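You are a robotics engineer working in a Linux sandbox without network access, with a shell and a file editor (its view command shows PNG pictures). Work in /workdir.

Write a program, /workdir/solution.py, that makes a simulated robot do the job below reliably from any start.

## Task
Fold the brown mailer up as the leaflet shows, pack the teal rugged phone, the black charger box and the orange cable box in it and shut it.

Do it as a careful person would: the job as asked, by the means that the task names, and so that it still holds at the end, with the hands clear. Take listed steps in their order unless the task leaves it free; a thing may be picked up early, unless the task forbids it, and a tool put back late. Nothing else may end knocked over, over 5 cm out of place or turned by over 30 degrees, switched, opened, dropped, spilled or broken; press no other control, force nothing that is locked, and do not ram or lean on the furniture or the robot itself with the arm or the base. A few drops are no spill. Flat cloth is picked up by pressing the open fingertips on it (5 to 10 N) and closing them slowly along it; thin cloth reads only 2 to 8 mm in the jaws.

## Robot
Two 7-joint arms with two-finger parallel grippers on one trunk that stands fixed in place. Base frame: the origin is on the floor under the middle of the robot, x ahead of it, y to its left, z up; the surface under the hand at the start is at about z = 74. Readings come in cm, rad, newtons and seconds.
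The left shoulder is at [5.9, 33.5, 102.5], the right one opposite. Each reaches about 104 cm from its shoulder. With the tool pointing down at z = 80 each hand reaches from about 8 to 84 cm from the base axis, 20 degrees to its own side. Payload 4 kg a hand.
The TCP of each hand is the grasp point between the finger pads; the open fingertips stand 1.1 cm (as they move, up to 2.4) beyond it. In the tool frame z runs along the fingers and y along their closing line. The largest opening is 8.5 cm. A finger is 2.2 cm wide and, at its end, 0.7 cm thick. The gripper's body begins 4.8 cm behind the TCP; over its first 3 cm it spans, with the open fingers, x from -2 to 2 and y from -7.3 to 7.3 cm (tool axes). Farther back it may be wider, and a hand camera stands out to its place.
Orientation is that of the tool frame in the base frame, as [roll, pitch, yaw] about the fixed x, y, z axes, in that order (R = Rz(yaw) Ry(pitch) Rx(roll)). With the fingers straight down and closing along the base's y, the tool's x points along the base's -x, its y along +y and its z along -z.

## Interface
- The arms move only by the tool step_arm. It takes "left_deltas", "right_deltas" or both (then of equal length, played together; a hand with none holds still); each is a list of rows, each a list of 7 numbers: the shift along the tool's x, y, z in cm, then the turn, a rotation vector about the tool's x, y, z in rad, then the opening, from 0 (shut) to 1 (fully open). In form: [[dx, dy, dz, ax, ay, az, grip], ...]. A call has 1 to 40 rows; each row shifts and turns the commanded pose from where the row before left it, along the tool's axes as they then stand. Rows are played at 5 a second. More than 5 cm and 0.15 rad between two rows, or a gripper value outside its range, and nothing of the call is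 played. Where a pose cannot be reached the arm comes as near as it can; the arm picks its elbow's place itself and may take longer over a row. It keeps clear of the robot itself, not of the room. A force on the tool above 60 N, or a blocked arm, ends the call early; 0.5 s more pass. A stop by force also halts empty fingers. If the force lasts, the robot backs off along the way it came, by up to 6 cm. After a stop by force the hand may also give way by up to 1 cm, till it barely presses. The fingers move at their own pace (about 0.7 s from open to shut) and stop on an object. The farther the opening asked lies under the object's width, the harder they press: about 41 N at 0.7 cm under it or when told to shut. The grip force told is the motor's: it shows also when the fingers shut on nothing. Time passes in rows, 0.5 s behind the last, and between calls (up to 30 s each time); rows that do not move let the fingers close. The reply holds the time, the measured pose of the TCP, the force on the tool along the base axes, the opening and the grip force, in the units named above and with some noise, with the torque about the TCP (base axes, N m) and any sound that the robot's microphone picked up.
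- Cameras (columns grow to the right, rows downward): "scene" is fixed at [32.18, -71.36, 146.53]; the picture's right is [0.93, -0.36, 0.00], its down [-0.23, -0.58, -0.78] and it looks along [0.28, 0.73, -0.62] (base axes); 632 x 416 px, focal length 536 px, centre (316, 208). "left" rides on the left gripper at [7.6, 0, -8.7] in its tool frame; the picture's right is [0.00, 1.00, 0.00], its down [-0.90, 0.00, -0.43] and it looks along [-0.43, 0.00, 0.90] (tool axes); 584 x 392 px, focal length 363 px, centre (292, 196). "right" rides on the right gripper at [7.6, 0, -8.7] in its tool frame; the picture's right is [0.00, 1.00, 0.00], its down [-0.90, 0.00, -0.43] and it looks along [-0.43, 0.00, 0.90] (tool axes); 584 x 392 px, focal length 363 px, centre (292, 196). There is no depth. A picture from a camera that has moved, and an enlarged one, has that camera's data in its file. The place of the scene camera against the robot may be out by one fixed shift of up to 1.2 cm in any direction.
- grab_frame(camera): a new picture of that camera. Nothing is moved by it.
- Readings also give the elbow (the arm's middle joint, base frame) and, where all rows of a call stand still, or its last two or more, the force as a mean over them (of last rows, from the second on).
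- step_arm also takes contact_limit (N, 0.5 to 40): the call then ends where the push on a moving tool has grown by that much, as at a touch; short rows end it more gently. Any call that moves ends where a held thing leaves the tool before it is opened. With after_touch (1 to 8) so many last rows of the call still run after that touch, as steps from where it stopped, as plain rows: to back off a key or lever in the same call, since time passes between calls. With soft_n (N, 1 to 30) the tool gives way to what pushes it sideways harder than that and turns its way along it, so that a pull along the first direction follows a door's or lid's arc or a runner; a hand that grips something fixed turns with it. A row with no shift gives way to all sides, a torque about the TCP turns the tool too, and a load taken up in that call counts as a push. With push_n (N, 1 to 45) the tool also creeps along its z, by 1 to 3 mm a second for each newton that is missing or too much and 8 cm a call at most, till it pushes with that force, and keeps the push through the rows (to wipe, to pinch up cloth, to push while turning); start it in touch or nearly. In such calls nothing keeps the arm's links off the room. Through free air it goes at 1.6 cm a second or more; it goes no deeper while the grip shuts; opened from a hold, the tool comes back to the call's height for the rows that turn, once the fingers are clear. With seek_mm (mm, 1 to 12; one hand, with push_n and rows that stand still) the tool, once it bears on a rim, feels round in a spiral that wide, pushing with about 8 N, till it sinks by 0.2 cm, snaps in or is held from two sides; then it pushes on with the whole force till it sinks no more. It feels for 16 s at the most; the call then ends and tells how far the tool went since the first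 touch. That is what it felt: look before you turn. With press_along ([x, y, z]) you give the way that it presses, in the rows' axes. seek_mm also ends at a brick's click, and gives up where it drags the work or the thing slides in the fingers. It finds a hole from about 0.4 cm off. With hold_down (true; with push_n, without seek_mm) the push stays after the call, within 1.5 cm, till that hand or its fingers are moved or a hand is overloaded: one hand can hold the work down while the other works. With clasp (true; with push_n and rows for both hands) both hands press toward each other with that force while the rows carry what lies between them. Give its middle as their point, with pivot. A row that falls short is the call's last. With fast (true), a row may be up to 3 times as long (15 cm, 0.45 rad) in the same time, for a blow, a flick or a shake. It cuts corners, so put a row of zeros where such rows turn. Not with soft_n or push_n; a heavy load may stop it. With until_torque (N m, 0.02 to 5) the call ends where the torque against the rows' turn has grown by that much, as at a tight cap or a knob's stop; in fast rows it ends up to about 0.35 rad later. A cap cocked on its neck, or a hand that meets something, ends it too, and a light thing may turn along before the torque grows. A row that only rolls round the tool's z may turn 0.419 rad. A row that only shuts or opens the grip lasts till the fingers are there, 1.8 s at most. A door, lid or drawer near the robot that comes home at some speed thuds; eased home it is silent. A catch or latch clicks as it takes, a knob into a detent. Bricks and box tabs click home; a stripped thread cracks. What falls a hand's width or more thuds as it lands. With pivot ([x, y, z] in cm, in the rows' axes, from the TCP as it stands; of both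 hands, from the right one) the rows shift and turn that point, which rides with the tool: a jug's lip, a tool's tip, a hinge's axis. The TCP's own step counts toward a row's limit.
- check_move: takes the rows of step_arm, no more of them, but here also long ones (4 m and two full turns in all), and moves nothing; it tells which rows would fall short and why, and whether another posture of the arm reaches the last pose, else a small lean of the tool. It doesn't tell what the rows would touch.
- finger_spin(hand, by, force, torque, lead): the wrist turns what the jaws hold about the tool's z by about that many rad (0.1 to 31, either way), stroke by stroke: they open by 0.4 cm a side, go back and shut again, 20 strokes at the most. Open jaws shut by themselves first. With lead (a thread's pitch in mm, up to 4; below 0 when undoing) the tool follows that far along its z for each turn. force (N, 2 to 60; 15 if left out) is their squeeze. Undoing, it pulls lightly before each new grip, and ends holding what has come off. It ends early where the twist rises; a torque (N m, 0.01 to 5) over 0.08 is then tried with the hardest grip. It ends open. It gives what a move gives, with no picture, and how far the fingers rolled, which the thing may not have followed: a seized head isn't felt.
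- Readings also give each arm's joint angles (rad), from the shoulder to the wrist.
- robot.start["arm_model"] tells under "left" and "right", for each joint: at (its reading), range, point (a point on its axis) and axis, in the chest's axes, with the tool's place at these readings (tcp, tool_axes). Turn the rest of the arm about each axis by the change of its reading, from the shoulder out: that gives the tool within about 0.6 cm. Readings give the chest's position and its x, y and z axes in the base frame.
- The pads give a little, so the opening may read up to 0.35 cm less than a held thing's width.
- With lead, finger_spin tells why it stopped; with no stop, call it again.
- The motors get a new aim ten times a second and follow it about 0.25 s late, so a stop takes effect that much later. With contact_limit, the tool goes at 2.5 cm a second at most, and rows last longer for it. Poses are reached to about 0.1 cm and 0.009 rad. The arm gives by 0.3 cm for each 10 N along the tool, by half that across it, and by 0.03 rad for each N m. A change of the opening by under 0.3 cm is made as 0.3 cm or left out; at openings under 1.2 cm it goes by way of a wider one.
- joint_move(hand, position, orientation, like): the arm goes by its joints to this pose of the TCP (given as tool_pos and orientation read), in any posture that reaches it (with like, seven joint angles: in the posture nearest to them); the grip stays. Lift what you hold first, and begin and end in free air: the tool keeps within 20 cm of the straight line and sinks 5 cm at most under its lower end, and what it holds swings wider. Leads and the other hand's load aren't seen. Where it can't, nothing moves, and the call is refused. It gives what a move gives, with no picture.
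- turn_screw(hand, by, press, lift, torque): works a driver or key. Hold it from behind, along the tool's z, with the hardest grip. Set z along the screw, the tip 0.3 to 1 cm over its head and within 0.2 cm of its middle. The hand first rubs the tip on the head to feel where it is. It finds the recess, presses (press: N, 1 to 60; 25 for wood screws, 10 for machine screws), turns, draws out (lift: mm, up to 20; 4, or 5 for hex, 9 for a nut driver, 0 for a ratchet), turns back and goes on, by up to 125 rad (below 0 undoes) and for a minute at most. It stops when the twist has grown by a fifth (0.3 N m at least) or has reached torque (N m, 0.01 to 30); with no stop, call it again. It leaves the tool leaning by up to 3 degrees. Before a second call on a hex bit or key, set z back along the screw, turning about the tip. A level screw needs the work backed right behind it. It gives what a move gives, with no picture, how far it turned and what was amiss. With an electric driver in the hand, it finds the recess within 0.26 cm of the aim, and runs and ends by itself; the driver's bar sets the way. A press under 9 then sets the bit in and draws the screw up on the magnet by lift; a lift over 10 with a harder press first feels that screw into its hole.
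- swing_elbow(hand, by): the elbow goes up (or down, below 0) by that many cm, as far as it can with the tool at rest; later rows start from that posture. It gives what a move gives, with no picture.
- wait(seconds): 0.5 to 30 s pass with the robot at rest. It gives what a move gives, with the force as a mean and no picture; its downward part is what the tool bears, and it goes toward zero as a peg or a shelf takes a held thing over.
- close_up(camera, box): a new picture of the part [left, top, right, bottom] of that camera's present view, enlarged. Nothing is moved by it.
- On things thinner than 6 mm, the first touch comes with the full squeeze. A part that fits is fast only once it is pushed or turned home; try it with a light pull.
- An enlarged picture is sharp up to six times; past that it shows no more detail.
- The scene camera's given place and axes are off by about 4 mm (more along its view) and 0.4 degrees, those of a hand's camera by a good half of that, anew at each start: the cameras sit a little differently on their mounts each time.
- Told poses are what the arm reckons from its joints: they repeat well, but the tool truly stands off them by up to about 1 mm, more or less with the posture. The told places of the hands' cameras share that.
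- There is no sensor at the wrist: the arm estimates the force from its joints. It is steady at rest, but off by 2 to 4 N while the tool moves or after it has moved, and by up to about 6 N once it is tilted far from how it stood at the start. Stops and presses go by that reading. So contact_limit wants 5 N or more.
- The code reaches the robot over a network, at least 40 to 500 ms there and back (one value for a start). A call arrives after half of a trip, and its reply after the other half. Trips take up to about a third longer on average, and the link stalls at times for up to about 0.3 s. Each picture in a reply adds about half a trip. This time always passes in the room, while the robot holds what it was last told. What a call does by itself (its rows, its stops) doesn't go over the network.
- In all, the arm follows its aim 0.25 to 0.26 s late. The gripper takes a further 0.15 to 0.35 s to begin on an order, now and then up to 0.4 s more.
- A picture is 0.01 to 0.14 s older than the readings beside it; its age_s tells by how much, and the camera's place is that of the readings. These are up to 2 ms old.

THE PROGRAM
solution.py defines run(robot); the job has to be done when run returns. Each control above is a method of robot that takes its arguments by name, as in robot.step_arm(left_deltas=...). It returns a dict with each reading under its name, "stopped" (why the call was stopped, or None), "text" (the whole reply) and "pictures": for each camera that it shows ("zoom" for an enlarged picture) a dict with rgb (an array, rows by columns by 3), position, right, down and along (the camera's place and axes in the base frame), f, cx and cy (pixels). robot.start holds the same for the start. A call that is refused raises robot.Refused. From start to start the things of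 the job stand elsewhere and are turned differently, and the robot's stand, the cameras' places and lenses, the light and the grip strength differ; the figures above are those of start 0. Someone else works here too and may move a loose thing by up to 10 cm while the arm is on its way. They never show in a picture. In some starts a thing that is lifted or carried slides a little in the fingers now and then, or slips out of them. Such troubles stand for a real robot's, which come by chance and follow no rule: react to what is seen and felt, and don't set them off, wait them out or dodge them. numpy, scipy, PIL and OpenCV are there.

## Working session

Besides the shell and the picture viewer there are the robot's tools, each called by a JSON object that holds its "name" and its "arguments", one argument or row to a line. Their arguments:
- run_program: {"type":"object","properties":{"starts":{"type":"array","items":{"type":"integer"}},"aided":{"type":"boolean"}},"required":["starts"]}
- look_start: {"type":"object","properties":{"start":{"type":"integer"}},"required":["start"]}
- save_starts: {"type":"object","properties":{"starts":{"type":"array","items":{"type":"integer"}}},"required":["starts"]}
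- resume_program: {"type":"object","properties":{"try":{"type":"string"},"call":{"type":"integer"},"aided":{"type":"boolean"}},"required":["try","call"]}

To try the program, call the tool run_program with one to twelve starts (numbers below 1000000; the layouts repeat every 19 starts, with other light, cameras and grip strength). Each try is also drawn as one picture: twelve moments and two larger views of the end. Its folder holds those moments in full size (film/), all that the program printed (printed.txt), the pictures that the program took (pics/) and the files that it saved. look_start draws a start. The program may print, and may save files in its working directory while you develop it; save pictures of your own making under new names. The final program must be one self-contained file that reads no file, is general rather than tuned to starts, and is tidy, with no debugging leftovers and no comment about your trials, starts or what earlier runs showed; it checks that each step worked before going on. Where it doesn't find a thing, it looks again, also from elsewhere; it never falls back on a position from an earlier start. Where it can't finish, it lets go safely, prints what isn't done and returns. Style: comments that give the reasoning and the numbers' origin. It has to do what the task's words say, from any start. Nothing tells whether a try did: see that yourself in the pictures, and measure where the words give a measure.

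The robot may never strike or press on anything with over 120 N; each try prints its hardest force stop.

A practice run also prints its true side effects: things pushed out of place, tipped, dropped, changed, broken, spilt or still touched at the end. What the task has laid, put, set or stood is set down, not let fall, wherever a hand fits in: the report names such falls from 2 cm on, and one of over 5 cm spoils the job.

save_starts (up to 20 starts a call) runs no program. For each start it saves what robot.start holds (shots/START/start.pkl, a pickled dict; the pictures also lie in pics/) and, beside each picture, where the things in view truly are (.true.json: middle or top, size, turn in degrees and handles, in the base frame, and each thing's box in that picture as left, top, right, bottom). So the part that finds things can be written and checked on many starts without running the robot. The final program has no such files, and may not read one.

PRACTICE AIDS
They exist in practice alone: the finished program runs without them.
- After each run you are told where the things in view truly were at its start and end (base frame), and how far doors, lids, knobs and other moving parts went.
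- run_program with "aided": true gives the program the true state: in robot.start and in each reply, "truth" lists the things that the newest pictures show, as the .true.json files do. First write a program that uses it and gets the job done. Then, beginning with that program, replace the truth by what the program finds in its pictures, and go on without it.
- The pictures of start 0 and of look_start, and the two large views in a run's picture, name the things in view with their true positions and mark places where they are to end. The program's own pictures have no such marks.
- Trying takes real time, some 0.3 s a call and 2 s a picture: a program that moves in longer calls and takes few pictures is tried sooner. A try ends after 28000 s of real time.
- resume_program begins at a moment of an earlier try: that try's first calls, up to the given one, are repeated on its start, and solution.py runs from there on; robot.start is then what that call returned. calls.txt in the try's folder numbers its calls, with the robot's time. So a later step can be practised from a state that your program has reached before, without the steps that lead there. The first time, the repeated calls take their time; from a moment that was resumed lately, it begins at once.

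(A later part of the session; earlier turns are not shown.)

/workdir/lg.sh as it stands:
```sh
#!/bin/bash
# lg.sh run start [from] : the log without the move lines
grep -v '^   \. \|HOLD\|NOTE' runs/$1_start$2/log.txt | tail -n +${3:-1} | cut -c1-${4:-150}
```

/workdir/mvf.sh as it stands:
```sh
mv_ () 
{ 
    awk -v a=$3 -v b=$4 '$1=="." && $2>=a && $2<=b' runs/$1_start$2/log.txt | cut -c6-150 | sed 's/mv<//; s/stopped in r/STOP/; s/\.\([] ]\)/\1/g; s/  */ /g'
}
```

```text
start 4: the program ran to its end; ended at 266 s after 137 calls; force stops 4, the hardest at 60 N; side effects: none; picture: runs/044_start4/film.png
truly, at the start (base frame, cm): brown mailer middle [49.2, -2.1, 74.1], turned -118.0 degrees; teal rugged phone middle [64.2, 30.6, 74.8], turned -146.0 degrees; brown mailer inside top [49.5, -2.3, 74.3], turned -118.0 degrees; black charger box middle [50.2, -24.9, 75.3], turned -96.0 degrees; orange cable box middle [62.3, -44.0, 74.9], turned -169.0 degrees; brown mailer left outer wall middle [55.2, 9.4, 74.1], turned to -0.0 degrees (shut 90.0, open 0.0); brown mailer left wall top middle [56.8, 12.5, 74.1], turned to -0.0 degrees (shut 90.0, open 0.0); brown mailer left front ear middle [46.9, 12.7, 74.1], turned to -0.0 degrees (shut 90.0, open 0.0); brown mailer left inner wall middle [58.4, 15.5, 74.1], turned to 0.0 degrees (shut 90.0, open 0.0); brown mailer left back ear middle [62.7, 4.4, 74.1], turned to 0.0 degrees (shut 90.0, open 0.0); brown mailer front wall middle [41.2, 2.1, 74.1], turned to 0.0 degrees (shut 90.0, open 0.0); brown mailer back wall middle [57.2, -6.4, 74.1], turned to -0.0 degrees (shut 90.0, open 0.0); brown mailer left lid wing middle [70.2, -0.7, 74.1], turned to 0.0 degrees (shut 90.0, open 0.0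); brown mailer right lid wing middle [60.0, -20.3, 74.1], turned to 0.0 degrees (shut 90.0, open 0.0); brown mailer right back ear middle [51.4, -17.0, 74.1], turned to -0.0 degrees (shut 90.0, open 0.0); brown mailer right inner wall middle [39.9, -19.8, 74.1], turned to 0.0 degrees (shut 90.0, open 0.0)
truly, at the end (base frame, cm): brown mailer middle [53.3, 5.2, 74.1], turned -88.0 degrees; teal rugged phone middle [64.2, 30.6, 74.8], turned -146.0 degrees; brown mailer inside top [53.7, 5.3, 74.3], turned -88.0 degrees; black charger box middle [51.3, -25.2, 75.3], turned -109.0 degrees; orange cable box middle [62.3, -44.0, 74.9], turned -169.0 degrees; blue narrow plug middle [53.2, 45.3, 74.4], turned -90.0 degrees; brown mailer left inner wall middle [52.5, 25.1, 74.2], turned to -0.0 degrees (shut 90.0, open 0.0); brown mailer right inner wall middle [54.1, -14.7, 74.2], turned to 0.1 degrees (shut 90.0, open 0.0); brown mailer left wall top middle [52.6, 21.7, 74.2], turned to -0.2 degrees (shut 90.0, open 0.0); brown mailer right wall top middle [54.0, -11.2, 74.2], turned to -0.1 degrees (shut 90.0, open 0.0); blue wide plug middle [53.2, 49.7, 74.4], turned -90.0 degrees; blue usb cable middle [45.1, 47.5, 74.2]; brown mailer left outer wall middle [52.7, 18.2, 74.2], turned to 0.5 degrees (shut 90.0, open 0.0); brown mailer right outer wall middle [53.8, -7.8, 74.2], turned to 0.2 degrees (shut 90.0, open 0.0); black cased phone middle [72.6, 47.5, 79.7], turned -90.0 degrees; brown mailer right front ear middle [44.9, -7.2, 74.2], turned to 0.0 degrees (shut 90.0, open 0.0)
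truly, parts that move: brown mailer left outer wall turns from 90 (shut) to 0 (open) degrees: -0 at the start, -0 to 0.7 on the way, 0.5 at the end; brown mailer left wall top turns from 90 (shut) to 0 (open) degrees: -0 at the start, -0.2 to -0 on the way, -0.2 at the end; brown mailer left front ear turns from 90 (shut) to 0 (open) degrees: -0 at the start, -0 to 0.9 on the way, 0.8 at the end; brown mailer left inner wall turns from 90 (shut) to 0 (open) degrees: 0 at the start, 0 to 0.1 on the way, -0 at the end; brown mailer left back ear turns from 90 (shut) to 0 (open) degrees: 0 at the start, 0 to 0.4 on the way, 0.3 at the end; brown mailer front wall turns from 90 (shut) to 0 (open) degrees: 0 at the start, 0 to 0.1 on the way, 0 at the end; brown mailer back wall turns from 90 (shut) to 0 (open) degrees: -0 at the start, -0 to 0.1 on the way, 0 at the end; brown mailer left lid wing turns from 90 (shut) to 0 (open) degrees: 0 at the start, 0 to 0 on the way, 0 at the end
Stopped: folding up the front wall did not work. Not done: folding up the front wall, folding up the back wall, folding

start 5: the program ran to its end; ended at 836 s after 402 calls; force stops 1, the hardest at 60 N; side effects: none; picture: runs/044_start5/film.png
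truly, at the start (base frame, cm): brown mailer middle [56.8, -4.0, 74.1], turned -19.0 degrees; teal rugged phone middle [71.0, 39.4, 74.8], turned -7.0 degrees; brown mailer inside top [56.9, -3.6, 74.3], turned -19.0 degrees; black charger box middle [43.0, -28.7, 75.3], turned -146.0 degrees; orange cable box middle [68.9, -30.6, 74.9], turned 180.0 degrees; brown mailer left lid wing middle [52.1, 16.6, 74.1], turned to 0.0 degrees (shut 90.0, open 0.0); brown mailer front wall middle [53.9, -12.6, 74.1], turned to 0.0 degrees (shut 90.0, open 0.0); brown mailer left back ear middle [48.1, 8.3, 74.1], turned to 0.0 degrees (shut 90.0, open 0.0); brown mailer lid middle [62.5, 13.0, 74.1], turned to -0.0 degrees (shut 90.0, open 0.0); brown mailer tuck flap middle [65.2, 21.1, 74.1], turned to -0.0 degrees (shut 90.0, open 0.0); brown mailer left front ear middle [42.4, -8.6, 74.1], turned to -0.0 degrees (shut 90.0, open 0.0); brown mailer right front ear middle [65.4, -16.3, 74.1], turned to -0.0 degrees (shut 90.0, open 0.0); brown mailer back wall middle [59.7, 4.6, 74.1], turned to -0.0 degrees (shut 90.0, open 0.0); brown mailer left outer wall middle [44.5, 0.2, 74.1], turned to -0.0 degrees (shut 90.0, open 0.0); brown mailer left wall top middle [41.1, 1.3, 74.1], turned to 0.0 degrees (shut 90.0, open 0.0); brown mailer left inner wall middle [37.9, 2.4, 74.1], turned to 0.0 degrees (shut 90.0, open 0.0)
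truly, at the end (base frame, cm): brown mailer right wall top middle [53.8, -9.3, 80.4], turned to 92.2 degrees (shut 90.0, open 0.0); brown mailer left wall top middle [52.1, 9.6, 80.4], turned to 91.0 degrees (shut 90.0, open 0.0); brown mailer right outer wall middle [53.8, -9.7, 77.3], turned to 89.6 degrees (shut 90.0, open 0.0); brown mailer right lid wing middle [53.8, -8.5, 77.9], turned to 89.7 degrees (shut 90.0, open 0.0); brown mailer left outer wall middle [52.1, 10.0, 77.3], turned to 89.6 degrees (shut 90.0, open 0.0); brown mailer right inner wall middle [53.7, -8.9, 77.3], turned to 87.1 degrees (shut 90.0, open 0.0); brown mailer left lid wing middle [52.3, 8.8, 77.9], turned to 89.9 degrees (shut 90.0, open 0.0); brown mailer left inner wall middle [52.1, 9.3, 77.3], turned to 88.4 degrees (shut 90.0, open 0.0); blue narrow plug middle [53.2, 50.3, 74.4], turned -90.0 degrees; blue usb cable middle [45.1, 52.5, 74.2]; powerbank middle [57.0, -57.0, 75.5], turned -90.0 degrees; blue wide plug middle [53.2, 54.7, 74.4], turned -90.0 degrees; brown mailer lid middle [53.0, 0.2, 80.2], turned to 91.5 degrees (shut 90.0, open 0.0); powerbank lid middle [46.0, -55.0, 75.2], turned -87.0 degrees; black cased phone middle [72.6, 52.5, 79.7], turned -90.0 degrees; brown mailer front wall middle [47.0, -0.4, 77.3], turned to 89.3 degrees (shut 90.0, open 0.0)
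truly, parts that move: brown mailer left lid wing turns from 90 (shut) to 0 (open) degrees: 0 at the start, -0.6 to 155.4 on the way, 89.9 at the end; brown mailer front wall turns from 90 (shut) to 0 (open) degrees: 0 at the start, 0 to 149.7 on the way, 89.3 at the end; brown mailer left back ear turns from 90 (shut) to 0 (open) degrees: 0 at the start, -27.6 to 156.2 on the way, 89.5 at the end; brown mailer lid turns from 90 (shut) to 0 (open) degrees: -0 at the start, -5.2 to 91.5 on the way, 91.5 at the end; brown mailer tuck flap turns from 90 (shut) to 0 (open) degrees: -0 at the start, -2.5 to 107.1 on the way, 88.1 at the end; brown mailer left front ear turns from 90 (shut) to 0 (open) degrees: -0 at the start, -39.2 to 160.2 on the way, 89.5 at the end; brown mailer right front ear turns from 90 (shut) to 0 (open) degrees: -0 at the start, -39.2 to 170.8 on the way, 89.5 at the end; brown mailer back wall turns from 90 (shut) to 0 (open) degrees: -0 at the start, -0 to 147.5 on the way, 90.8 at the end

start 6: the program ran to its end; ended at 832 s after 401 calls; force stops 1, the hardest at 60 N; side effects: none; picture: runs/044_start6/film.png
truly, at the start (base frame, cm): brown mailer middle [33.1, -10.2, 74.1], turned -89.0 degrees; teal rugged phone middle [54.7, 18.4, 74.8], turned -168.0 degrees; brown mailer inside top [33.5, -10.2, 74.3], turned -89.0 degrees; black charger box middle [46.8, -47.7, 75.3], turned 167.0 degrees; orange cable box middle [59.0, -35.0, 74.9], turned 147.0 degrees; brown mailer left back ear middle [41.8, 2.1, 74.1], turned to 0.0 degrees (shut 90.0, open 0.0); brown mailer left outer wall middle [32.9, 2.8, 74.1], turned to -0.0 degrees (shut 90.0, open 0.0); brown mailer left wall top middle [32.8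, 6.3, 74.1], turned to 0.0 degrees (shut 90.0, open 0.0); brown mailer left inner wall middle [32.7, 9.7, 74.1], turned to 0.0 degrees (shut 90.0, open 0.0); brown mailer back wall middle [42.2, -10.0, 74.1], turned to -0.0 degrees (shut 90.0, open 0.0); brown mailer left lid wing middle [50.9, 1.2, 74.1], turned to 0.0 degrees (shut 90.0, open 0.0); brown mailer left front ear middle [24.0, 1.8, 74.1], turned to -0.0 degrees (shut 90.0, open 0.0); brown mailer lid middle [51.0, -9.8, 74.1], turned to -0.0 degrees (shut 90.0, open 0.0); brown mailer front wall middle [24.1, -10.3, 74.1], turned to 0.0 degrees (shut 90.0, open 0.0); powerbank middle [42.0, -67.0, 75.5], turned -90.0 degrees; powerbank leaflet middle [72.4, -70.0, 87.3], turned -90.0 degrees
truly, at the end (base frame, cm): black cased phone middle [57.6, 42.5, 79.7], turned -90.0 degrees; brown mailer left wall top middle [47.2, 6.4, 80.5], turned to 90.2 degrees (shut 90.0, open 0.0); brown mailer right wall top middle [47.1, -12.6, 80.4], turned to 92.6 degrees (shut 90.0, open 0.0); blue narrow plug middle [38.2, 40.3, 74.4], turned -90.0 degrees; brown mailer left outer wall middle [47.2, 6.8, 77.3], turned to 89.6 degrees (shut 90.0, open 0.0); brown mailer right outer wall middle [47.1, -12.9, 77.3], turned to 89.6 degrees (shut 90.0, open 0.0); brown mailer left lid wing middle [47.3, 5.6, 77.9], turned to 89.0 degrees (shut 90.0, open 0.0); brown mailer left inner wall middle [47.2, 6.0, 77.3], turned to 89.2 degrees (shut 90.0, open 0.0); brown mailer right lid wing middle [47.2, -11.8, 77.9], turned to 89.1 degrees (shut 90.0, open 0.0); brown mailer right inner wall middle [47.1, -12.2, 77.3], turned to 86.7 degrees (shut 90.0, open 0.0); blue wide plug middle [38.2, 44.7, 74.4], turned -90.0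 degrees; white cased phone middle [57.6, 51.5, 79.7], turned -90.0 degrees; blue usb cable middle [30.1, 42.5, 74.2]; yellow narrow plug middle [38.2, 50.1, 74.4], turned -90.0 degrees; brown mailer lid middle [47.2, -3.1, 80.2], turned to 91.5 degrees (shut 90.0, open 0.0); brown mailer front wall middle [41.2, -3.1, 77.3], turned to 89.4 degrees (shut 90.0, open 0.0)
truly, parts that move: brown mailer left back ear turns from 90 (shut) to 0 (open) degrees: 0 at the start, -29.4 to 157.5 on the way, 89.5 at the end; brown mailer left outer wall turns from 90 (shut) to 0 (open) degrees: -0 at the start, -0.1 to 90.4 on the way, 89.6 at the end; brown mailer left wall top turns from 90 (shut) to 0 (open) degrees: 0 at the start, -0.2 to 98.4 on the way, 90.2 at the end; brown mailer left inner wall turns from 90 (shut) to 0 (open) degrees: 0 at the start, 0 to 110.1 on the way, 89.2 at the end; brown mailer back wall turns from 90 (shut) to 0 (open) degrees: -0 at the start, -0.1 to 148.1 on the way, 90.8 at the end; brown mailer left lid wing turns from 90 (shut) to 0 (open) degrees: 0 at the start, 0 to 151.7 on the way, 89 at the end; brown mailer left front ear turns from 90 (shut) to 0 (open) degrees: -0 at the start, -27.9 to 161.5 on the way, 89.5 at the end; brown mailer lid turns from 90 (shut) to 0 (open) degrees: -0 at the start, -3.1 to 91.5 on the way, 91.5 at the end

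start 9: the program ran to its end; ended at 656 s after 325 calls; force stops 0; side effects: none; picture: runs/044_start9/film.png
truly, at the start (base frame, cm): brown mailer middle [47.4, -10.9, 74.1], turned -92.0 degrees; teal rugged phone middle [56.3, 19.6, 74.8], turned 109.0 degrees; brown mailer inside top [47.8, -10.9, 74.3], turned -92.0 degrees; black charger box middle [47.7, -40.0, 75.3], turned -133.0 degrees; orange cable box middle [65.4, -34.6, 74.9], turned -19.0 degrees; brown mailer left inner wall middle [47.9, 9.0, 74.1], turned to 0.0 degrees (shut 90.0, open 0.0); brown mailer left wall top middle [47.8, 5.6, 74.1], turned to -0.0 degrees (shut 90.0, open 0.0); brown mailer left back ear middle [56.6, 1.0, 74.1], turned to 0.0 degrees (shut 90.0, open 0.0); brown mailer left outer wall middle [47.7, 2.1, 74.1], turned to -0.0 degrees (shut 90.0, open 0.0); brown mailer left lid wing middle [65.7, -0.4, 74.1], turned to 0.0 degrees (shut 90.0, open 0.0); brown mailer left front ear middle [38.8, 1.4, 74.1], turned to -0.0 degrees (shut 90.0, open 0.0); brown mailer right inner wall middle [46.9, -30.8, 74.1], turned to 0.0 degrees (shut 90.0, open 0.0); brown mailer back wall middle [56.5, -11.2, 74.1], turned to -0.0 degrees (shut 90.0, open 0.0); brown mailer right wall top middle [47.0, -27.4, 74.1], turned to 0.0 degrees (shut 90.0, open 0.0); brown mailer lid middle [65.3, -11.4, 74.1], turned to -0.0 degrees (shut 90.0, open 0.0); brown mailer right outer wall middle [47.0, -23.9, 74.1], turned to -0.0 degrees (shut 90.0, open 0.0)
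truly, at the end (base frame, cm): brown mailer right wall top middle [48.8, -21.4, 80.4], turned to 92.8 degrees (shut 90.0, open 0.0); brown mailer right outer wall middle [48.8, -21.7, 77.3], turned to 89.6 degrees (shut 90.0, open 0.0); brown mailer right lid wing middle [48.9, -20.6, 77.9], turned to 89.7 degrees (shut 90.0, open 0.0); brown mailer right inner wall middle [48.8, -21.0, 77.3], turned to 86.6 degrees (shut 90.0, open 0.0); brown mailer left wall top middle [48.1, -2.4, 80.4], turned to 91.4 degrees (shut 90.0, open 0.0); blue narrow plug middle [48.2, 35.3, 74.4], turned -90.0 degrees; brown mailer left outer wall middle [48.1, -2.0, 77.3], turned to 89.6 degrees (shut 90.0, open 0.0); brown mailer left lid wing middle [48.2, -3.2, 77.9], turned to 89.4 degrees (shut 90.0, open 0.0); brown mailer left inner wall middle [48.1, -2.8, 77.3], turned to 88.0 degrees (shut 90.0, open 0.0); blue wide plug middle [48.2, 39.7, 74.4], turned -90.0 degrees; blue usb cable middle [40.1, 37.5, 74.2]; black cased phone middle [67.6, 37.5, 79.7], turned -90.0 degrees; brown mailer lid middle [48.5, -11.9, 80.2], turned to 91.5 degrees (shut 90.0, open 0.0); yellow narrow plug middle [48.2, 45.1, 74.4], turned -90.0 degrees; brown mailer front wall middle [42.5, -12.1, 77.3], turned to 89.3 degrees (shut 90.0, open 0.0); brown mailer tuck flap middle [42.8, -12.1, 77.2], turned to 88.1 degrees (shut 90.0, open 0.0)
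truly, parts that move: brown mailer left inner wall turns from 90 (shut) to 0 (open) degrees: 0 at the start, 0 to 108.8 on the way, 88 at the end; brown mailer left wall top turns from 90 (shut) to 0 (open) degrees: -0 at the start, -0.3 to 96.3 on the way, 91.4 at the end; brown mailer left back ear turns from 90 (shut) to 0 (open) degrees: 0 at the start, -28.2 to 157.4 on the way, 89.5 at the end; brown mailer left outer wall turns from 90 (shut) to 0 (open) degrees: -0 at the start, -0.1 to 90.4 on the way, 89.6 at the end; brown mailer left lid wing turns from 90 (shut) to 0 (open) degrees: 0 at the start, 0 to 155.1 on the way, 89.4 at the end; brown mailer left front ear turns from 90 (shut) to 0 (open) degrees: -0 at the start, -27.9 to 160.6 on the way, 89.5 at the end; brown mailer right inner wall turns from 90 (shut) to 0 (open) degrees: 0 at the start, 0 to 109.6 on the way, 86.6 at the end; brown mailer back wall turns from 90 (shut) to 0 (open) degrees: -0 at the start, -0 to 145.4 on the way, 90.8 at the end

start 12: the program ran to its end; ended at 948 s after 409 calls; force stops 1, the hardest at 60 N; side effects: none; picture: runs/044_start12/film.png
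truly, at the start (base frame, cm): brown mailer middle [60.1, -0.2, 74.1], turned 133.0 degrees; teal rugged phone middle [57.9, 33.8, 74.8], turned -49.0 degrees; brown mailer inside top [59.8, -0.5, 74.3], turned 133.0 degrees; black charger box middle [40.7, -30.0, 75.3], turned 83.0 degrees; orange cable box middle [65.6, -31.0, 74.9], turned -25.0 degrees; brown mailer right inner wall middle [46.4, 14.3, 74.1], turned to 0.0 degrees (shut 90.0, open 0.0); brown mailer right wall top middle [48.8, 11.8, 74.1], turned to 0.0 degrees (shut 90.0, open 0.0); brown mailer right outer wall middle [51.2, 9.2, 74.1], turned to -0.0 degrees (shut 90.0, open 0.0); brown mailer right back ear middle [45.3, 2.5, 74.1], turned to 0.0 degrees (shut 90.0, open 0.0); brown mailer right front ear middle [58.3, 14.7, 74.1], turned to -0.0 degrees (shut 90.0, open 0.0); brown mailer tuck flap middle [40.8, -18.4, 74.1], turned to -0.0 degrees (shut 90.0, open 0.0); brown mailer lid middle [47.0, -12.5, 74.1], turned to -0.0 degrees (shut 90.0, open 0.0); brown mailer right lid wing middle [39.4, -4.5, 74.1], turned to 0.0 degrees (shut 90.0, open 0.0); brown mailer left lid wing middle [54.5, -20.6, 74.1], turned to 0.0 degrees (shut 90.0, open 0.0); brown mailer back wall middle [53.5, -6.4, 74.1], turned to -0.0 degrees (shut 90.0, open 0.0); brown mailer front wall middle [66.6, 5.9, 74.1], turned to 0.0 degrees (shut 90.0, open 0.0)
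truly, at the end (base frame, cm): brown mailer right wall top middle [49.9, -9.9, 80.4], turned to 92.2 degrees (shut 90.0, open 0.0); brown mailer left wall top middle [49.0, 9.1, 80.4], turned to 92.5 degrees (shut 90.0, open 0.0); blue narrow plug middle [48.2, 45.3, 74.4], turned -90.0 degrees; brown mailer right outer wall middle [49.9, -10.3, 77.3], turned to 89.6 degrees (shut 90.0, open 0.0); brown mailer right lid wing middle [50.0, -9.2, 77.9], turned to 89.0 degrees (shut 90.0, open 0.0); brown mailer left outer wall middle [49.0, 9.4, 77.3], turned to 89.6 degrees (shut 90.0, open 0.0); brown mailer right inner wall middle [49.9, -9.6, 77.3], turned to 87.1 degrees (shut 90.0, open 0.0); brown mailer left lid wing middle [49.2, 8.3, 77.9], turned to 89.0 degrees (shut 90.0, open 0.0); brown mailer left inner wall middle [49.0, 8.7, 77.3], turned to 86.8 degrees (shut 90.0, open 0.0); blue wide plug middle [48.2, 49.7, 74.4], turned -90.0 degrees; black cased phone middle [67.6, 47.5, 79.7], turned -90.0 degrees; blue usb cable middle [40.1, 47.5, 74.2]; brown mailer lid middle [49.5, -0.4, 80.2], turned to 91.5 degrees (shut 90.0, open 0.0); yellow narrow plug middle [48.2, 55.1, 74.4], turned -90.0 degrees; brown mailer front wall middle [43.5, -0.7, 77.3], turned to 89.3 degrees (shut 90.0, open 0.0); brown mailer tuck flap middle [43.9, -0.7, 77.2], turned to 88.1 degrees (shut 90.0, open 0.0)
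truly, parts that move: brown mailer right inner wall turns from 90 (shut) to 0 (open) degrees: 0 at the start, 0 to 107.8 on the way, 87.1 at the end; brown mailer right wall top turns from 90 (shut) to 0 (open) degrees: 0 at the start, -0.2 to 98.6 on the way, 92.2 at the end; brown mailer right outer wall turns from 90 (shut) to 0 (open) degrees: -0 at the start, -0.1 to 90.4 on the way, 89.6 at the end; brown mailer right back ear turns from 90 (shut) to 0 (open) degrees: 0 at the start, -29.2 to 155.2 on the way, 89.5 at the end; brown mailer right front ear turns from 90 (shut) to 0 (open) degrees: -0 at the start, -44.3 to 172 on the way, 89.5 at the end; brown mailer tuck flap turns from 90 (shut) to 0 (open) degrees: -0 at the start, -2.1 to 107.4 on the way, 88.1 at the end; brown mailer lid turns from 90 (shut) to 0 (open) degrees: -0 at the start, -3.6 to 91.5 on the way, 91.5 at the end; brown mailer right lid wing turns from 90 (shut) to 0 (open) degrees: 0 at the start, 0 to 152.6 on the way, 89 at the end

start 13: the program ran to its end; ended at 705 s after 374 calls; force stops 0; side effects: none; picture: runs/044_start13/film.png
truly, at the start (base frame, cm): brown mailer middle [36.8, 3.5, 74.1], turned -59.0 degrees; teal rugged phone middle [50.8, 36.2, 74.8], turned -143.0 degrees; brown mailer inside top [37.2, 3.7, 74.3], turned -59.0 degrees; black charger box middle [36.8, -23.7, 75.3], turned -104.0 degrees; orange cable box middle [47.7, -25.6, 74.9], turned -37.0 degrees; brown mailer right inner wall middle [47.0, -13.6, 74.1], turned to 0.0 degrees (shut 90.0, open 0.0); brown mailer right wall top middle [45.2, -10.7, 74.1], turned to 0.0 degrees (shut 90.0, open 0.0); brown mailer left lid wing middle [46.7, 22.2, 74.1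], turned to 0.0 degrees (shut 90.0, open 0.0); brown mailer right outer wall middle [43.5, -7.7, 74.1], turned to -0.0 degrees (shut 90.0, open 0.0); brown mailer lid middle [52.3, 12.6, 74.1], turned to -0.0 degrees (shut 90.0, open 0.0); brown mailer tuck flap middle [59.6, 17.0, 74.1], turned to -0.0 degrees (shut 90.0, open 0.0); brown mailer right back ear middle [50.7, -2.4, 74.1], turned to -0.0 degrees (shut 90.0, open 0.0); brown mailer left back ear middle [38.4, 18.5, 74.1], turned to 0.0 degrees (shut 90.0, open 0.0); brown mailer right front ear middle [35.3, -11.5, 74.1], turned to -0.0 degrees (shut 90.0, open 0.0); brown mailer back wall middle [44.7, 8.1, 74.1], turned to -0.0 degrees (shut 90.0, open 0.0); mailer leaflet middle [78.1, -8.1, 87.3], turned -91.0 degrees
truly, at the end (base frame, cm): brown mailer left wall top middle [45.6, 15.0, 80.4], turned to 92.5 degrees (shut 90.0, open 0.0); brown mailer right wall top middle [45.9, -4.1, 80.5], turned to 90.3 degrees (shut 90.0, open 0.0); black cased phone middle [57.6, 52.5, 79.7], turned -90.0 degrees; brown mailer left outer wall middle [45.5, 15.3, 77.3], turned to 89.6 degrees (shut 90.0, open 0.0); brown mailer right outer wall middle [45.9, -4.4, 77.3], turned to 89.6 degrees (shut 90.0, open 0.0); blue narrow plug middle [38.2, 50.3, 74.4], turned -90.0 degrees; brown mailer left lid wing middle [45.7, 14.2, 77.9], turned to 89.3 degrees (shut 90.0, open 0.0); brown mailer right lid wing middle [46.0, -3.3, 77.9], turned to 89.9 degrees (shut 90.0, open 0.0); brown mailer left inner wall middle [45.6, 14.6, 77.3], turned to 86.9 degrees (shut 90.0, open 0.0); brown mailer right inner wall middle [45.9, -3.7, 77.3], turned to 89.0 degrees (shut 90.0, open 0.0); blue wide plug middle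 [38.2, 54.7, 74.4], turned -90.0 degrees; blue usb cable middle [30.1, 52.5, 74.2]; white cased phone middle [57.6, 61.5, 79.7], turned -90.0 degrees; brown mailer lid middle [45.8, 5.4, 80.2], turned to 91.5 degrees (shut 90.0, open 0.0); yellow narrow plug middle [38.2, 60.1, 74.4], turned -90.0 degrees; brown mailer back wall middle [51.6, 5.6, 77.3], turned to 90.8 degrees (shut 90.0, open 0.0)
truly, parts that move: brown mailer right inner wall turns from 90 (shut) to 0 (open) degrees: 0 at the start, 0 to 101.4 on the way, 89 at the end; brown mailer right wall top turns from 90 (shut) to 0 (open) degrees: 0 at the start, -0.5 to 98.7 on the way, 90.3 at the end; brown mailer left lid wing turns from 90 (shut) to 0 (open) degrees: 0 at the start, 0 to 155.2 on the way, 89.3 at the end; brown mailer right outer wall turns from 90 (shut) to 0 (open) degrees: -0 at the start, -0.1 to 90.4 on the way, 89.6 at the end; brown mailer lid turns from 90 (shut) to 0 (open) degrees: -0 at the start, -6.1 to 91.5 on the way, 91.5 at the end; brown mailer tuck flap turns from 90 (shut) to 0 (open) degrees: -0 at the start, -0.9 to 110.1 on the way, 88.1 at the end; brown mailer right back ear turns from 90 (shut) to 0 (open) degrees: -0 at the start, -27.3 to 154.9 on the way, 89.5 at the end; brown mailer left back ear turns from 90 (shut) to 0 (open) degrees: 0 at the start, -23.2 to 156.7 on the way, 89.5 at the end

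start 15: the program ran to its end; ended at 674 s after 341 calls; force stops 0; side effects: none; picture: runs/044_start15/film.png
truly, at the start (base frame, cm): brown mailer middle [50.4, -9.8, 74.1], turned -80.0 degrees; teal rugged phone middle [71.5, 22.2, 74.8], turned 55.0 degrees; brown mailer inside top [50.8, -9.7, 74.3], turned -80.0 degrees; black charger box middle [63.6, -29.6, 75.3], turned 8.0 degrees; orange cable box middle [41.5, -34.6, 74.9], turned 26.0 degrees; brown mailer left back ear middle [57.1, 3.6, 74.1], turned to 0.0 degrees (shut 90.0, open 0.0); brown mailer left wall top middle [47.6, 6.4, 74.1], turned to 0.0 degrees (shut 90.0, open 0.0); brown mailer left inner wall middle [47.1, 9.8, 74.1], turned to 0.0 degrees (shut 90.0, open 0.0); brown mailer left outer wall middle [48.2, 3.0, 74.1], turned to -0.0 degrees (shut 90.0, open 0.0); brown mailer right inner wall middle [53.7, -29.4, 74.1], turned to 0.0 degrees (shut 90.0, open 0.0); brown mailer left lid wing middle [66.3, 4.1, 74.1], turned to 0.0 degrees (shut 90.0, open 0.0); brown mailer right wall top middle [53.1, -26.1, 74.1], turned to 0.0 degrees (shut 90.0, open 0.0); brown mailer left front ear middle [39.6, 0.7, 74.1], turned to -0.0 degrees (shut 90.0, open 0.0); brown mailer back wall middle [59.3, -8.3, 74.1], turned to -0.0 degrees (shut 90.0, open 0.0); brown mailer right front ear middle [43.6, -23.2, 74.1], turned to -0.0 degrees (shut 90.0, open 0.0); brown mailer right outer wall middle [52.5, -22.6, 74.1], turned to -0.0 degrees (shut 90.0, open 0.0)
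truly, at the end (base frame, cm): brown mailer left wall top middle [52.4, 7.7, 80.5], turned to 90.0 degrees (shut 90.0, open 0.0); brown mailer right wall top middle [52.0, -11.3, 80.4], turned to 92.8 degrees (shut 90.0, open 0.0); blue narrow plug middle [53.2, 40.3, 74.4], turned -90.0 degrees; brown mailer left outer wall middle [52.4, 8.1, 77.3], turned to 89.6 degrees (shut 90.0, open 0.0); brown mailer right outer wall middle [52.0, -11.6, 77.3], turned to 89.6 degrees (shut 90.0, open 0.0); blue usb cable middle [45.1, 42.5, 74.2]; blue wide plug middle [53.2, 44.7, 74.4], turned -90.0 degrees; brown mailer left lid wing middle [52.5, 6.9, 77.9], turned to 89.2 degrees (shut 90.0, open 0.0); brown mailer right lid wing middle [52.1, -10.5, 77.9], turned to 89.6 degrees (shut 90.0, open 0.0); brown mailer left inner wall middle [52.4, 7.4, 77.4], turned to 89.3 degrees (shut 90.0, open 0.0); brown mailer right inner wall middle [52.0, -10.9, 77.3], turned to 86.5 degrees (shut 90.0, open 0.0); black cased phone middle [72.6, 42.5, 79.7], turned -90.0 degrees; yellow narrow plug middle [53.2, 50.1, 74.4], turned -90.0 degrees; brown mailer lid middle [52.3, -1.8, 80.2], turned to 91.5 degrees (shut 90.0, open 0.0); yellow usb cable middle [45.1, 52.3, 74.2]; yellow wide plug middle [53.2, 54.5, 74.4], turned -90.0 degrees
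truly, parts that move: brown mailer left back ear turns from 90 (shut) to 0 (open) degrees: 0 at the start, -28.5 to 155.5 on the way, 89.5 at the end; brown mailer left wall top turns from 90 (shut) to 0 (open) degrees: 0 at the start, 0 to 98.1 on the way, 90 at the end; brown mailer left inner wall turns from 90 (shut) to 0 (open) degrees: 0 at the start, 0 to 101.7 on the way, 89.3 at the end; brown mailer left outer wall turns from 90 (shut) to 0 (open) degrees: -0 at the start, -0.1 to 90.4 on the way, 89.6 at the end; brown mailer right inner wall turns from 90 (shut) to 0 (open) degrees: 0 at the start, -0.1 to 109.9 on the way, 86.5 at the end; brown mailer left lid wing turns from 90 (shut) to 0 (open) degrees: 0 at the start, 0 to 154.8 on the way, 89.2 at the end; brown mailer right wall top turns from 90 (shut) to 0 (open) degrees: 0 at the start, -0.2 to 98.5 on the way, 92.8 at the end; brown mailer left front ear turns from 90 (shut) to 0 (open) degrees: -0 at the start, -27.9 to 159.3 on the way, 89.5 at the end

start 17: the program ran to its end; ended at 676 s after 337 calls; force stops 0; side effects: none; picture: runs/044_start17/film.png
truly, at the start (base frame, cm): brown mailer middle [42.5, -5.8, 74.1], turned -86.0 degrees; teal rugged phone middle [55.8, 17.8, 74.8], turned 27.0 degrees; brown mailer inside top [42.9, -5.8, 74.3], turned -86.0 degrees; black charger box middle [63.3, -24.7, 75.3], turned 176.0 degrees; orange cable box middle [49.5, -37.5, 74.9], turned 96.0 degrees; brown mailer left wall top middle [41.3, 10.7, 74.1], turned to -0.0 degrees (shut 90.0, open 0.0); brown mailer left outer wall middle [41.5, 7.2, 74.1], turned to -0.0 degrees (shut 90.0, open 0.0); brown mailer left inner wall middle [41.0, 14.1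, 74.1], turned to 0.0 degrees (shut 90.0, open 0.0); brown mailer right inner wall middle [44.0, -25.6, 74.1], turned to 0.0 degrees (shut 90.0, open 0.0); brown mailer left back ear middle [50.5, 7.0, 74.1], turned to 0.0 degrees (shut 90.0, open 0.0); brown mailer right wall top middle [43.8, -22.2, 74.1], turned to 0.0 degrees (shut 90.0, open 0.0); brown mailer right outer wall middle [43.5, -18.7, 74.1], turned to -0.0 degrees (shut 90.0, open 0.0); brown mailer left front ear middle [32.7, 5.6, 74.1], turned to -0.0 degrees (shut 90.0, open 0.0); brown mailer right back ear middle [52.3, -17.2, 74.1], turned to -0.0 degrees (shut 90.0, open 0.0); brown mailer left lid wing middle [59.6, 6.6, 74.1], turned to 0.0 degrees (shut 90.0, open 0.0); brown mailer right front ear middle [34.5, -18.5, 74.1], turned to -0.0 degrees (shut 90.0, open 0.0)
truly, at the end (base frame, cm): brown mailer left wall top middle [48.6, 6.0, 80.5], turned to 81.2 degrees (shut 90.0, open 0.0); brown mailer right wall top middle [49.4, -13.0, 80.4], turned to 92.7 degrees (shut 90.0, open 0.0); black cased phone middle [62.6, 42.5, 79.7], turned -90.0 degrees; blue narrow plug middle [43.2, 40.3, 74.4], turned -90.0 degrees; brown mailer left outer wall middle [48.6, 6.3, 77.3], turned to 89.6 degrees (shut 90.0, open 0.0); brown mailer right outer wall middle [49.4, -13.4, 77.3], turned to 89.6 degrees (shut 90.0, open 0.0); brown mailer left lid wing middle [48.7, 5.2, 77.9], turned to 89.1 degrees (shut 90.0, open 0.0); brown mailer left inner wall middle [48.6, 5.6, 77.5], turned to 98.1 degrees (shut 90.0, open 0.0); brown mailer right lid wing middle [49.5, -12.2, 77.9], turned to 89.5 degrees (shut 90.0, open 0.0); brown mailer right inner wall middle [49.4, -12.6, 77.3], turned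 to 86.7 degrees (shut 90.0, open 0.0); blue wide plug middle [43.2, 44.7, 74.4], turned -90.0 degrees; blue usb cable middle [35.1, 42.5, 74.2]; white cased phone middle [62.6, 51.5, 79.7], turned -90.0 degrees; yellow narrow plug middle [43.2, 50.1, 74.4], turned -90.0 degrees; brown mailer lid middle [49.1, -3.5, 80.2], turned to 91.5 degrees (shut 90.0, open 0.0); brown mailer back wall middle [54.9, -3.3, 77.3], turned to 90.8 degrees (shut 90.0, open 0.0)
truly, parts that move: brown mailer left wall top turns from 90 (shut) to 0 (open) degrees: -0 at the start, -0.2 to 98.3 on the way, 81.2 at the end; brown mailer left outer wall turns from 90 (shut) to 0 (open) degrees: -0 at the start, -0.1 to 90.4 on the way, 89.6 at the end; brown mailer left inner wall turns from 90 (shut) to 0 (open) degrees: 0 at the start, 0 to 100.5 on the way, 98.1 at the end; brown mailer right inner wall turns from 90 (shut) to 0 (open) degrees: 0 at the start, -0.1 to 109.1 on the way, 86.7 at the end; brown mailer left back ear turns from 90 (shut) to 0 (open) degrees: 0 at the start, -28.2 to 157.5 on the way, 89.5 at the end; brown mailer right wall top turns from 90 (shut) to 0 (open) degrees: 0 at the start, -0.6 to 98.5 on the way, 92.7 at the end; brown mailer right outer wall turns from 90 (shut) to 0 (open) degrees: -0 at the start, -0.1 to 90.4 on the way, 89.6 at the end; brown mailer left front ear turns from 90 (shut) to 0 (open) degrees: -0 at the start, -27.9 to 161.6 on the way, 89.5 at the end

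start 18: the program ran to its end; ended at 871 s after 398 calls; force stops 0; side effects: none; picture: runs/044_start18/film.png
truly, at the start (base frame, cm): brown mailer middle [35.4, 1.9, 74.1], turned -77.0 degrees; teal rugged phone middle [60.3, 32.4, 74.8], turned 148.0 degrees; brown mailer inside top [35.8, 1.9, 74.3], turned -77.0 degrees; black charger box middle [62.4, -15.3, 75.3], turned 9.0 degrees; orange cable box middle [41.7, -25.7, 74.9], turned -85.0 degrees; brown mailer right back ear middle [46.8, -7.9, 74.1], turned to -0.0 degrees (shut 90.0, open 0.0); brown mailer right inner wall middle [39.9, -17.5, 74.1], turned to 0.0 degrees (shut 90.0, open 0.0); brown mailer right wall top middle [39.1, -14.2, 74.1], turned to 0.0 degrees (shut 90.0, open 0.0); brown mailer right lid wing middle [55.4, -4.8, 74.1], turned to 0.0 degrees (shut 90.0, open 0.0); brown mailer right outer wall middle [38.3, -10.8, 74.1], turned to -0.0 degrees (shut 90.0, open 0.0); brown mailer left lid wing middle [50.4, 16.7, 74.1], turned to 0.0 degrees (shut 90.0, open 0.0); brown mailer lid middle [52.9, 5.9, 74.1], turned to -0.0 degrees (shut 90.0, open 0.0); brown mailer left back ear middle [41.3, 15.7, 74.1], turned to 0.0 degrees (shut 90.0, open 0.0); brown mailer tuck flap middle [61.2, 7.8, 74.1], turned to 0.0 degrees (shut 90.0, open 0.0); brown mailer back wall middle [44.2, 3.9, 74.1], turned to -0.0 degrees (shut 90.0, open 0.0); brown mailer right front ear middle [29.4, -12.0, 74.1], turned to -0.0 degrees (shut 90.0, open 0.0)
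truly, at the end (base frame, cm): brown mailer right wall top middle [43.5, -6.1, 80.4], turned to 91.2 degrees (shut 90.0, open 0.0); brown mailer left wall top middle [47.7, 12.5, 80.4], turned to 92.1 degrees (shut 90.0, open 0.0); brown mailer right outer wall middle [43.4, -6.4, 77.3], turned to 89.6 degrees (shut 90.0, open 0.0); brown mailer right lid wing middle [43.7, -5.4, 77.9], turned to 89.0 degrees (shut 90.0, open 0.0); blue narrow plug middle [43.2, 50.3, 74.4], turned -90.0 degrees; brown mailer left outer wall middle [47.7, 12.8, 77.3], turned to 89.6 degrees (shut 90.0, open 0.0); brown mailer right inner wall middle [43.6, -5.7, 77.3], turned to 88.1 degrees (shut 90.0, open 0.0); brown mailer left lid wing middle [47.6, 11.7, 77.9], turned to 89.0 degrees (shut 90.0, open 0.0); brown mailer left inner wall middle [47.6, 12.1, 77.3], turned to 87.3 degrees (shut 90.0, open 0.0); black cased phone middle [62.6, 52.5, 79.7], turned -90.0 degrees; blue wide plug middle [43.2, 54.7, 74.4], turned -90.0 degrees; blue usb cable middle [35.1, 52.5, 74.2]; brown mailer lid middle [45.6, 3.2, 80.2], turned to 91.5 degrees (shut 90.0, open 0.0); brown mailer back wall middle [51.3, 1.9, 77.3], turned to 90.8 degrees (shut 90.0, open 0.0); powerbank middle [47.0, -57.0, 75.5], turned -90.0 degrees; yellow narrow plug middle [43.2, 60.1, 74.4], turned -90.0 degrees
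truly, parts that move: brown mailer right back ear turns from 90 (shut) to 0 (open) degrees: -0 at the start, -31 to 157.7 on the way, 89.5 at the end; brown mailer right inner wall turns from 90 (shut) to 0 (open) degrees: 0 at the start, 0 to 110.6 on the way, 88.1 at the end; brown mailer right wall top turns from 90 (shut) to 0 (open) degrees: 0 at the start, -0.2 to 98.4 on the way, 91.2 at the end; brown mailer right lid wing turns from 90 (shut) to 0 (open) degrees: 0 at the start, 0 to 152.7 on the way, 89 at the end; brown mailer right outer wall turns from 90 (shut) to 0 (open) degrees: -0 at the start, -0.1 to 90.4 on the way, 89.6 at the end; brown mailer left lid wing turns from 90 (shut) to 0 (open) degrees: 0 at the start, -0.1 to 152.6 on the way, 89 at the end; brown mailer lid turns from 90 (shut) to 0 (open) degrees: -0 at the start, -3 to 91.5 on the way, 91.5 at the end; brown mailer left back ear turns from 90 (shut) to 0 (open) degrees: 0 at the start, -27.8 to 156.9 on the way, 89.5 at the end
```

```bash
cd /workdir; for s in 0 2 3 4 5 6 9 12 13 15 17 18; do echo "== $s"; grep -v '^   \|^#' runs/044_start$s/log.txt | cut -c1-200; done; ./lg.sh 044 4 1 170; . ./mvf.sh; mv_ 044 4 55 100
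```

```text
== 0
packing the black charger box: the black charger box slipped out
== 2
== 3
== 4
folding up the front wall: the right hand was stopped: stopped in row 4 (left hand): the force on the tool passed its limit at 60 N (the readings are from after the stop); the commanded pose is now th
folding up the front wall: the right hand was stopped: stopped in row 4 (left hand): the force on the tool passed its limit at 60 N (the readings are from after the stop); the commanded pose is now th
folding up the front wall: the right hand was stopped: stopped in row 4 (left hand): the force on the tool passed its limit at 60 N (the readings are from after the stop); the commanded pose is now th
folding up the front wall: the right hand was stopped: stopped in row 4 (left hand): the force on the tool passed its limit at 60 N (the readings are from after the stop); the commanded pose is now th
Stopped: folding up the front wall did not work. Not done: folding up the front wall, folding up the back wall, folding in the right ears, folding in the left ears, locking the left wall, locking the 
== 5
folding up the front wall: the right hand was stopped: stopped in row 9 (left hand): the force on the tool passed its limit at 60 N (the readings are from after the stop); the commanded pose is now th
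packing the black charger box: the black charger box is no longer where it was
== 6
packing the teal rugged phone: the teal rugged phone is no longer where it was
== 9
== 12
folding up the front wall: the right hand was stopped: stopped in row 9 (left hand): the force on the tool passed its limit at 60 N (the readings are from after the stop); the commanded pose is now th
== 13
== 15
== 17
== 18
packing the black charger box: the black charger box slipped out
   teal r [64.1 30.5 34.4] [-0.1 -0.1  0.4]
   black  [ 50.2 -24.8  84. ] [ 0.   0.1 -0. ]
   orange [ 62.3 -43.9  11. ] [-0.   0.1  0. ]
#13 t35 survey (49.1 -2.2 -118) err -0.1 -0.1 0 [35.5  0. ]
#29 t64 look (51.9 3.7 -98) err -0.0 -0.1 0 q0.99
#45 t92 look (51.7 5.1 -91) err -0.1 -0.1 -0 q0.99
#51 t100 look (51.7 5.2 -91) err -0.1 -0.0 -0 q0.99
folding up the front wall: the right hand was stopped: stopped in row 4 (left hand): the force on the tool passed its limit at 60 N (the readings are from after the stop)
#68 t135 look (52.2 5.1 -90) err -0.1 -0.1 0 q0.99
#74 t143 look (52.2 5.2 -90) err -0.1 -0.0 0 q0.99
folding up the front wall: the right hand was stopped: stopped in row 4 (left hand): the force on the tool passed its limit at 60 N (the readings are from after the stop)
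#91 t178 look (52.5 5.1 -89) err -0.1 -0.1 0 q0.99
#97 t186 look (52.5 5.2 -89) err -0.1 -0.0 -0 q0.99
folding up the front wall: the right hand was stopped: stopped in row 4 (left hand): the force on the tool passed its limit at 60 N (the readings are from after the stop)
#114 t221 look (52.8 5.2 -88) err -0.1 -0.0 -0 q0.99
#120 t229 look (52.8 5.2 -88) err -0.1 -0.0 -0 q0.99
folding up the front wall: the right hand was stopped: stopped in row 4 (left hand): the force on the tool passed its limit at 60 N (the readings are from after the stop)
#137 t265 look (53.2 5.2 -87) err -0.1 -0.0 1 q0.99
Stopped: folding up the front wall did not work. Not done: folding up the front wall, folding up the back wall, folding in the right ears, folding in the left ears, locki
55 t113 lift_edge L[-2.1 3.3 0.6] F[-3 -1 3] w0.00 R[ 3.1 -8.9 0.3] F[2 1 2] w5.16 STOP
56 t116 grip L[-2.1 3.3 0.6] F[-4 -1 4] w0.00 R[ 3.1 -9.1 0.4] F[ 2 0 -1] w6.15 
57 t117 clear_hands L[-2.1 3.3 0.6] F[-4 -1 3] w0.00 R[ 3.1 -9.8 7.4] F[ 0 0 -4] w6.15 
58 t119 clear_hands L[-2.1 3.3 0.6] F[-3 -1 3] w0.00 R[11.1 -9.8 22 ] F[-1 -0 -2] w6.15 
59 t125 jump<park L[-2.1 3.3 0.6] F[-3 -0 4] w0.00 R[29.2 0.6 24.4] F[-1 -2 -3] w6.15 
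60 t126 grip L[-2.1 3.3 0.6] F[-3 -0 3] w0.00 R[29.5 0.6 25 ] F[-1 -2 -3] w8.53 
61 t128 grip L[-2 3.2 0.7] F[-1 -2 4] w0.99 
62 t130 clear_hands L[-4.6 3.1 7.1] F[-1 1 1] w0.99 
63 t131 clear_hands L[-12.7 3.1 21.9] F[-0 1 -2] w0.99 
64 t133 jump<park L[-28.9 -0.7 23.9] F[-2 1 1] w0.99 
65 t135 grip L[-29.5 -0.6 25.1] F[-2 1 1] w8.53 
69 t138 hold_mailer L[-5.5 3.1 10.6] F[ 0 -1 -1] w0.00 
70 t140 hold_mailer L[-2 3 1.3] F[-1 -1 -0] w0.00 
71 t141 lower L[-2.1 3.1 0.7] F[-0 -1 1] w0.00 STOP
72 t143 press<hold_down L[-2.1 3.1 0.6] F[-3 -5 28] w0.00 
75 t151 lift_edge L[-2 3.1 0.6] F[-3 -7 41] w0.00 R[ 2.9 -10.4 9.4] F[ 1 -0 -1] w5.13 
76 t153 lift_edge L[-2 3.1 0.6] F[-3 -7 41] w0.00 R[ 3 -10.2 0.9] F[ 1 -1 -3] w5.13 
77 t154 lower L[-2 3.1 0.6] F[-3 -7 42] w0.00 R[ 3.1 -10.2 0.4] F[-0 -1 -2] w5.13 STOP
78 t156 lift_edge L[-2.1 3.2 0.7] F[-3 -0 2] w0.00 R[ 3 -9.1 0.3] F[ 0 -0 -0] w5.16 STOP
79 t158 grip L[-2.1 3.2 0.7] F[-3 -0 3] w0.00 R[ 3 -9.3 0.4] F[ 0 1 -2] w6.15 
80 t160 clear_hands L[-2.1 3.3 0.7] F[-3 -0 3] w0.00 R[ 3 -10 7.4] F[-1 -0 -3] w6.15 
81 t161 clear_hands L[-2.1 3.3 0.7] F[-3 -0 3] w0.00 R[ 10.9 -10 22.1] F[ 0 -1 -2] w6.15 
82 t167 jump<park L[-2.1 3.3 0.7] F[-3 -0 2] w0.00 R[29.1 -0.1 24.3] F[ 2 -2 -1] w6.15 
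83 t169 grip L[-2.1 3.3 0.7] F[-3 -0 2] w0.00 R[29.5 -0 25 ] F[ 1 -2 -2] w8.53 
84 t171 grip L[-2.1 3.3 0.7] F[-2 1 0] w0.96 
85 t172 clear_hands L[-4.5 3.1 7.1] F[-2 -1 -1] w0.99 
86 t174 clear_hands L[-12.6 3.1 22 ] F[-1 1 -0] w0.99 
87 t176 jump<park L[-28.8 0.1 23.9] F[-2 -1 -1] w0.99 
88 t178 grip L[-29.5 0.1 25.1] F[-1 -1 -1] w8.53 
92 t181 hold_mailer L[-5.5 2.9 10.6] F[ 0 -2 1] w0.00 
93 t182 hold_mailer L[-2 3 1.3] F[-1 2 -1] w0.00 
94 t184 lower L[-2.1 3 0.6] F[-1 1 0] w0.00 STOP
95 t186 press<hold_down L[-2 3 0.6] F[-3 -4 27] w0.00 
98 t195 lift_edge L[-2 3 0.6] F[-4 -6 42] w0.00 R[ 3.1 -10.3 9.3] F[ 1 -1 -2] w5.13 
99 t196 lift_edge L[-2 3 0.6] F[-4 -6 42] w0.00 R[ 2.9 -10.2 1 ] F[ 1 0 -2] w5.13 
100 t198 lower L[-2 3 0.6] F[-3 -6 42] w0.00 R[ 2.9 -10.1 0.4] F[-0 0 -1] w5.13 STOP
```

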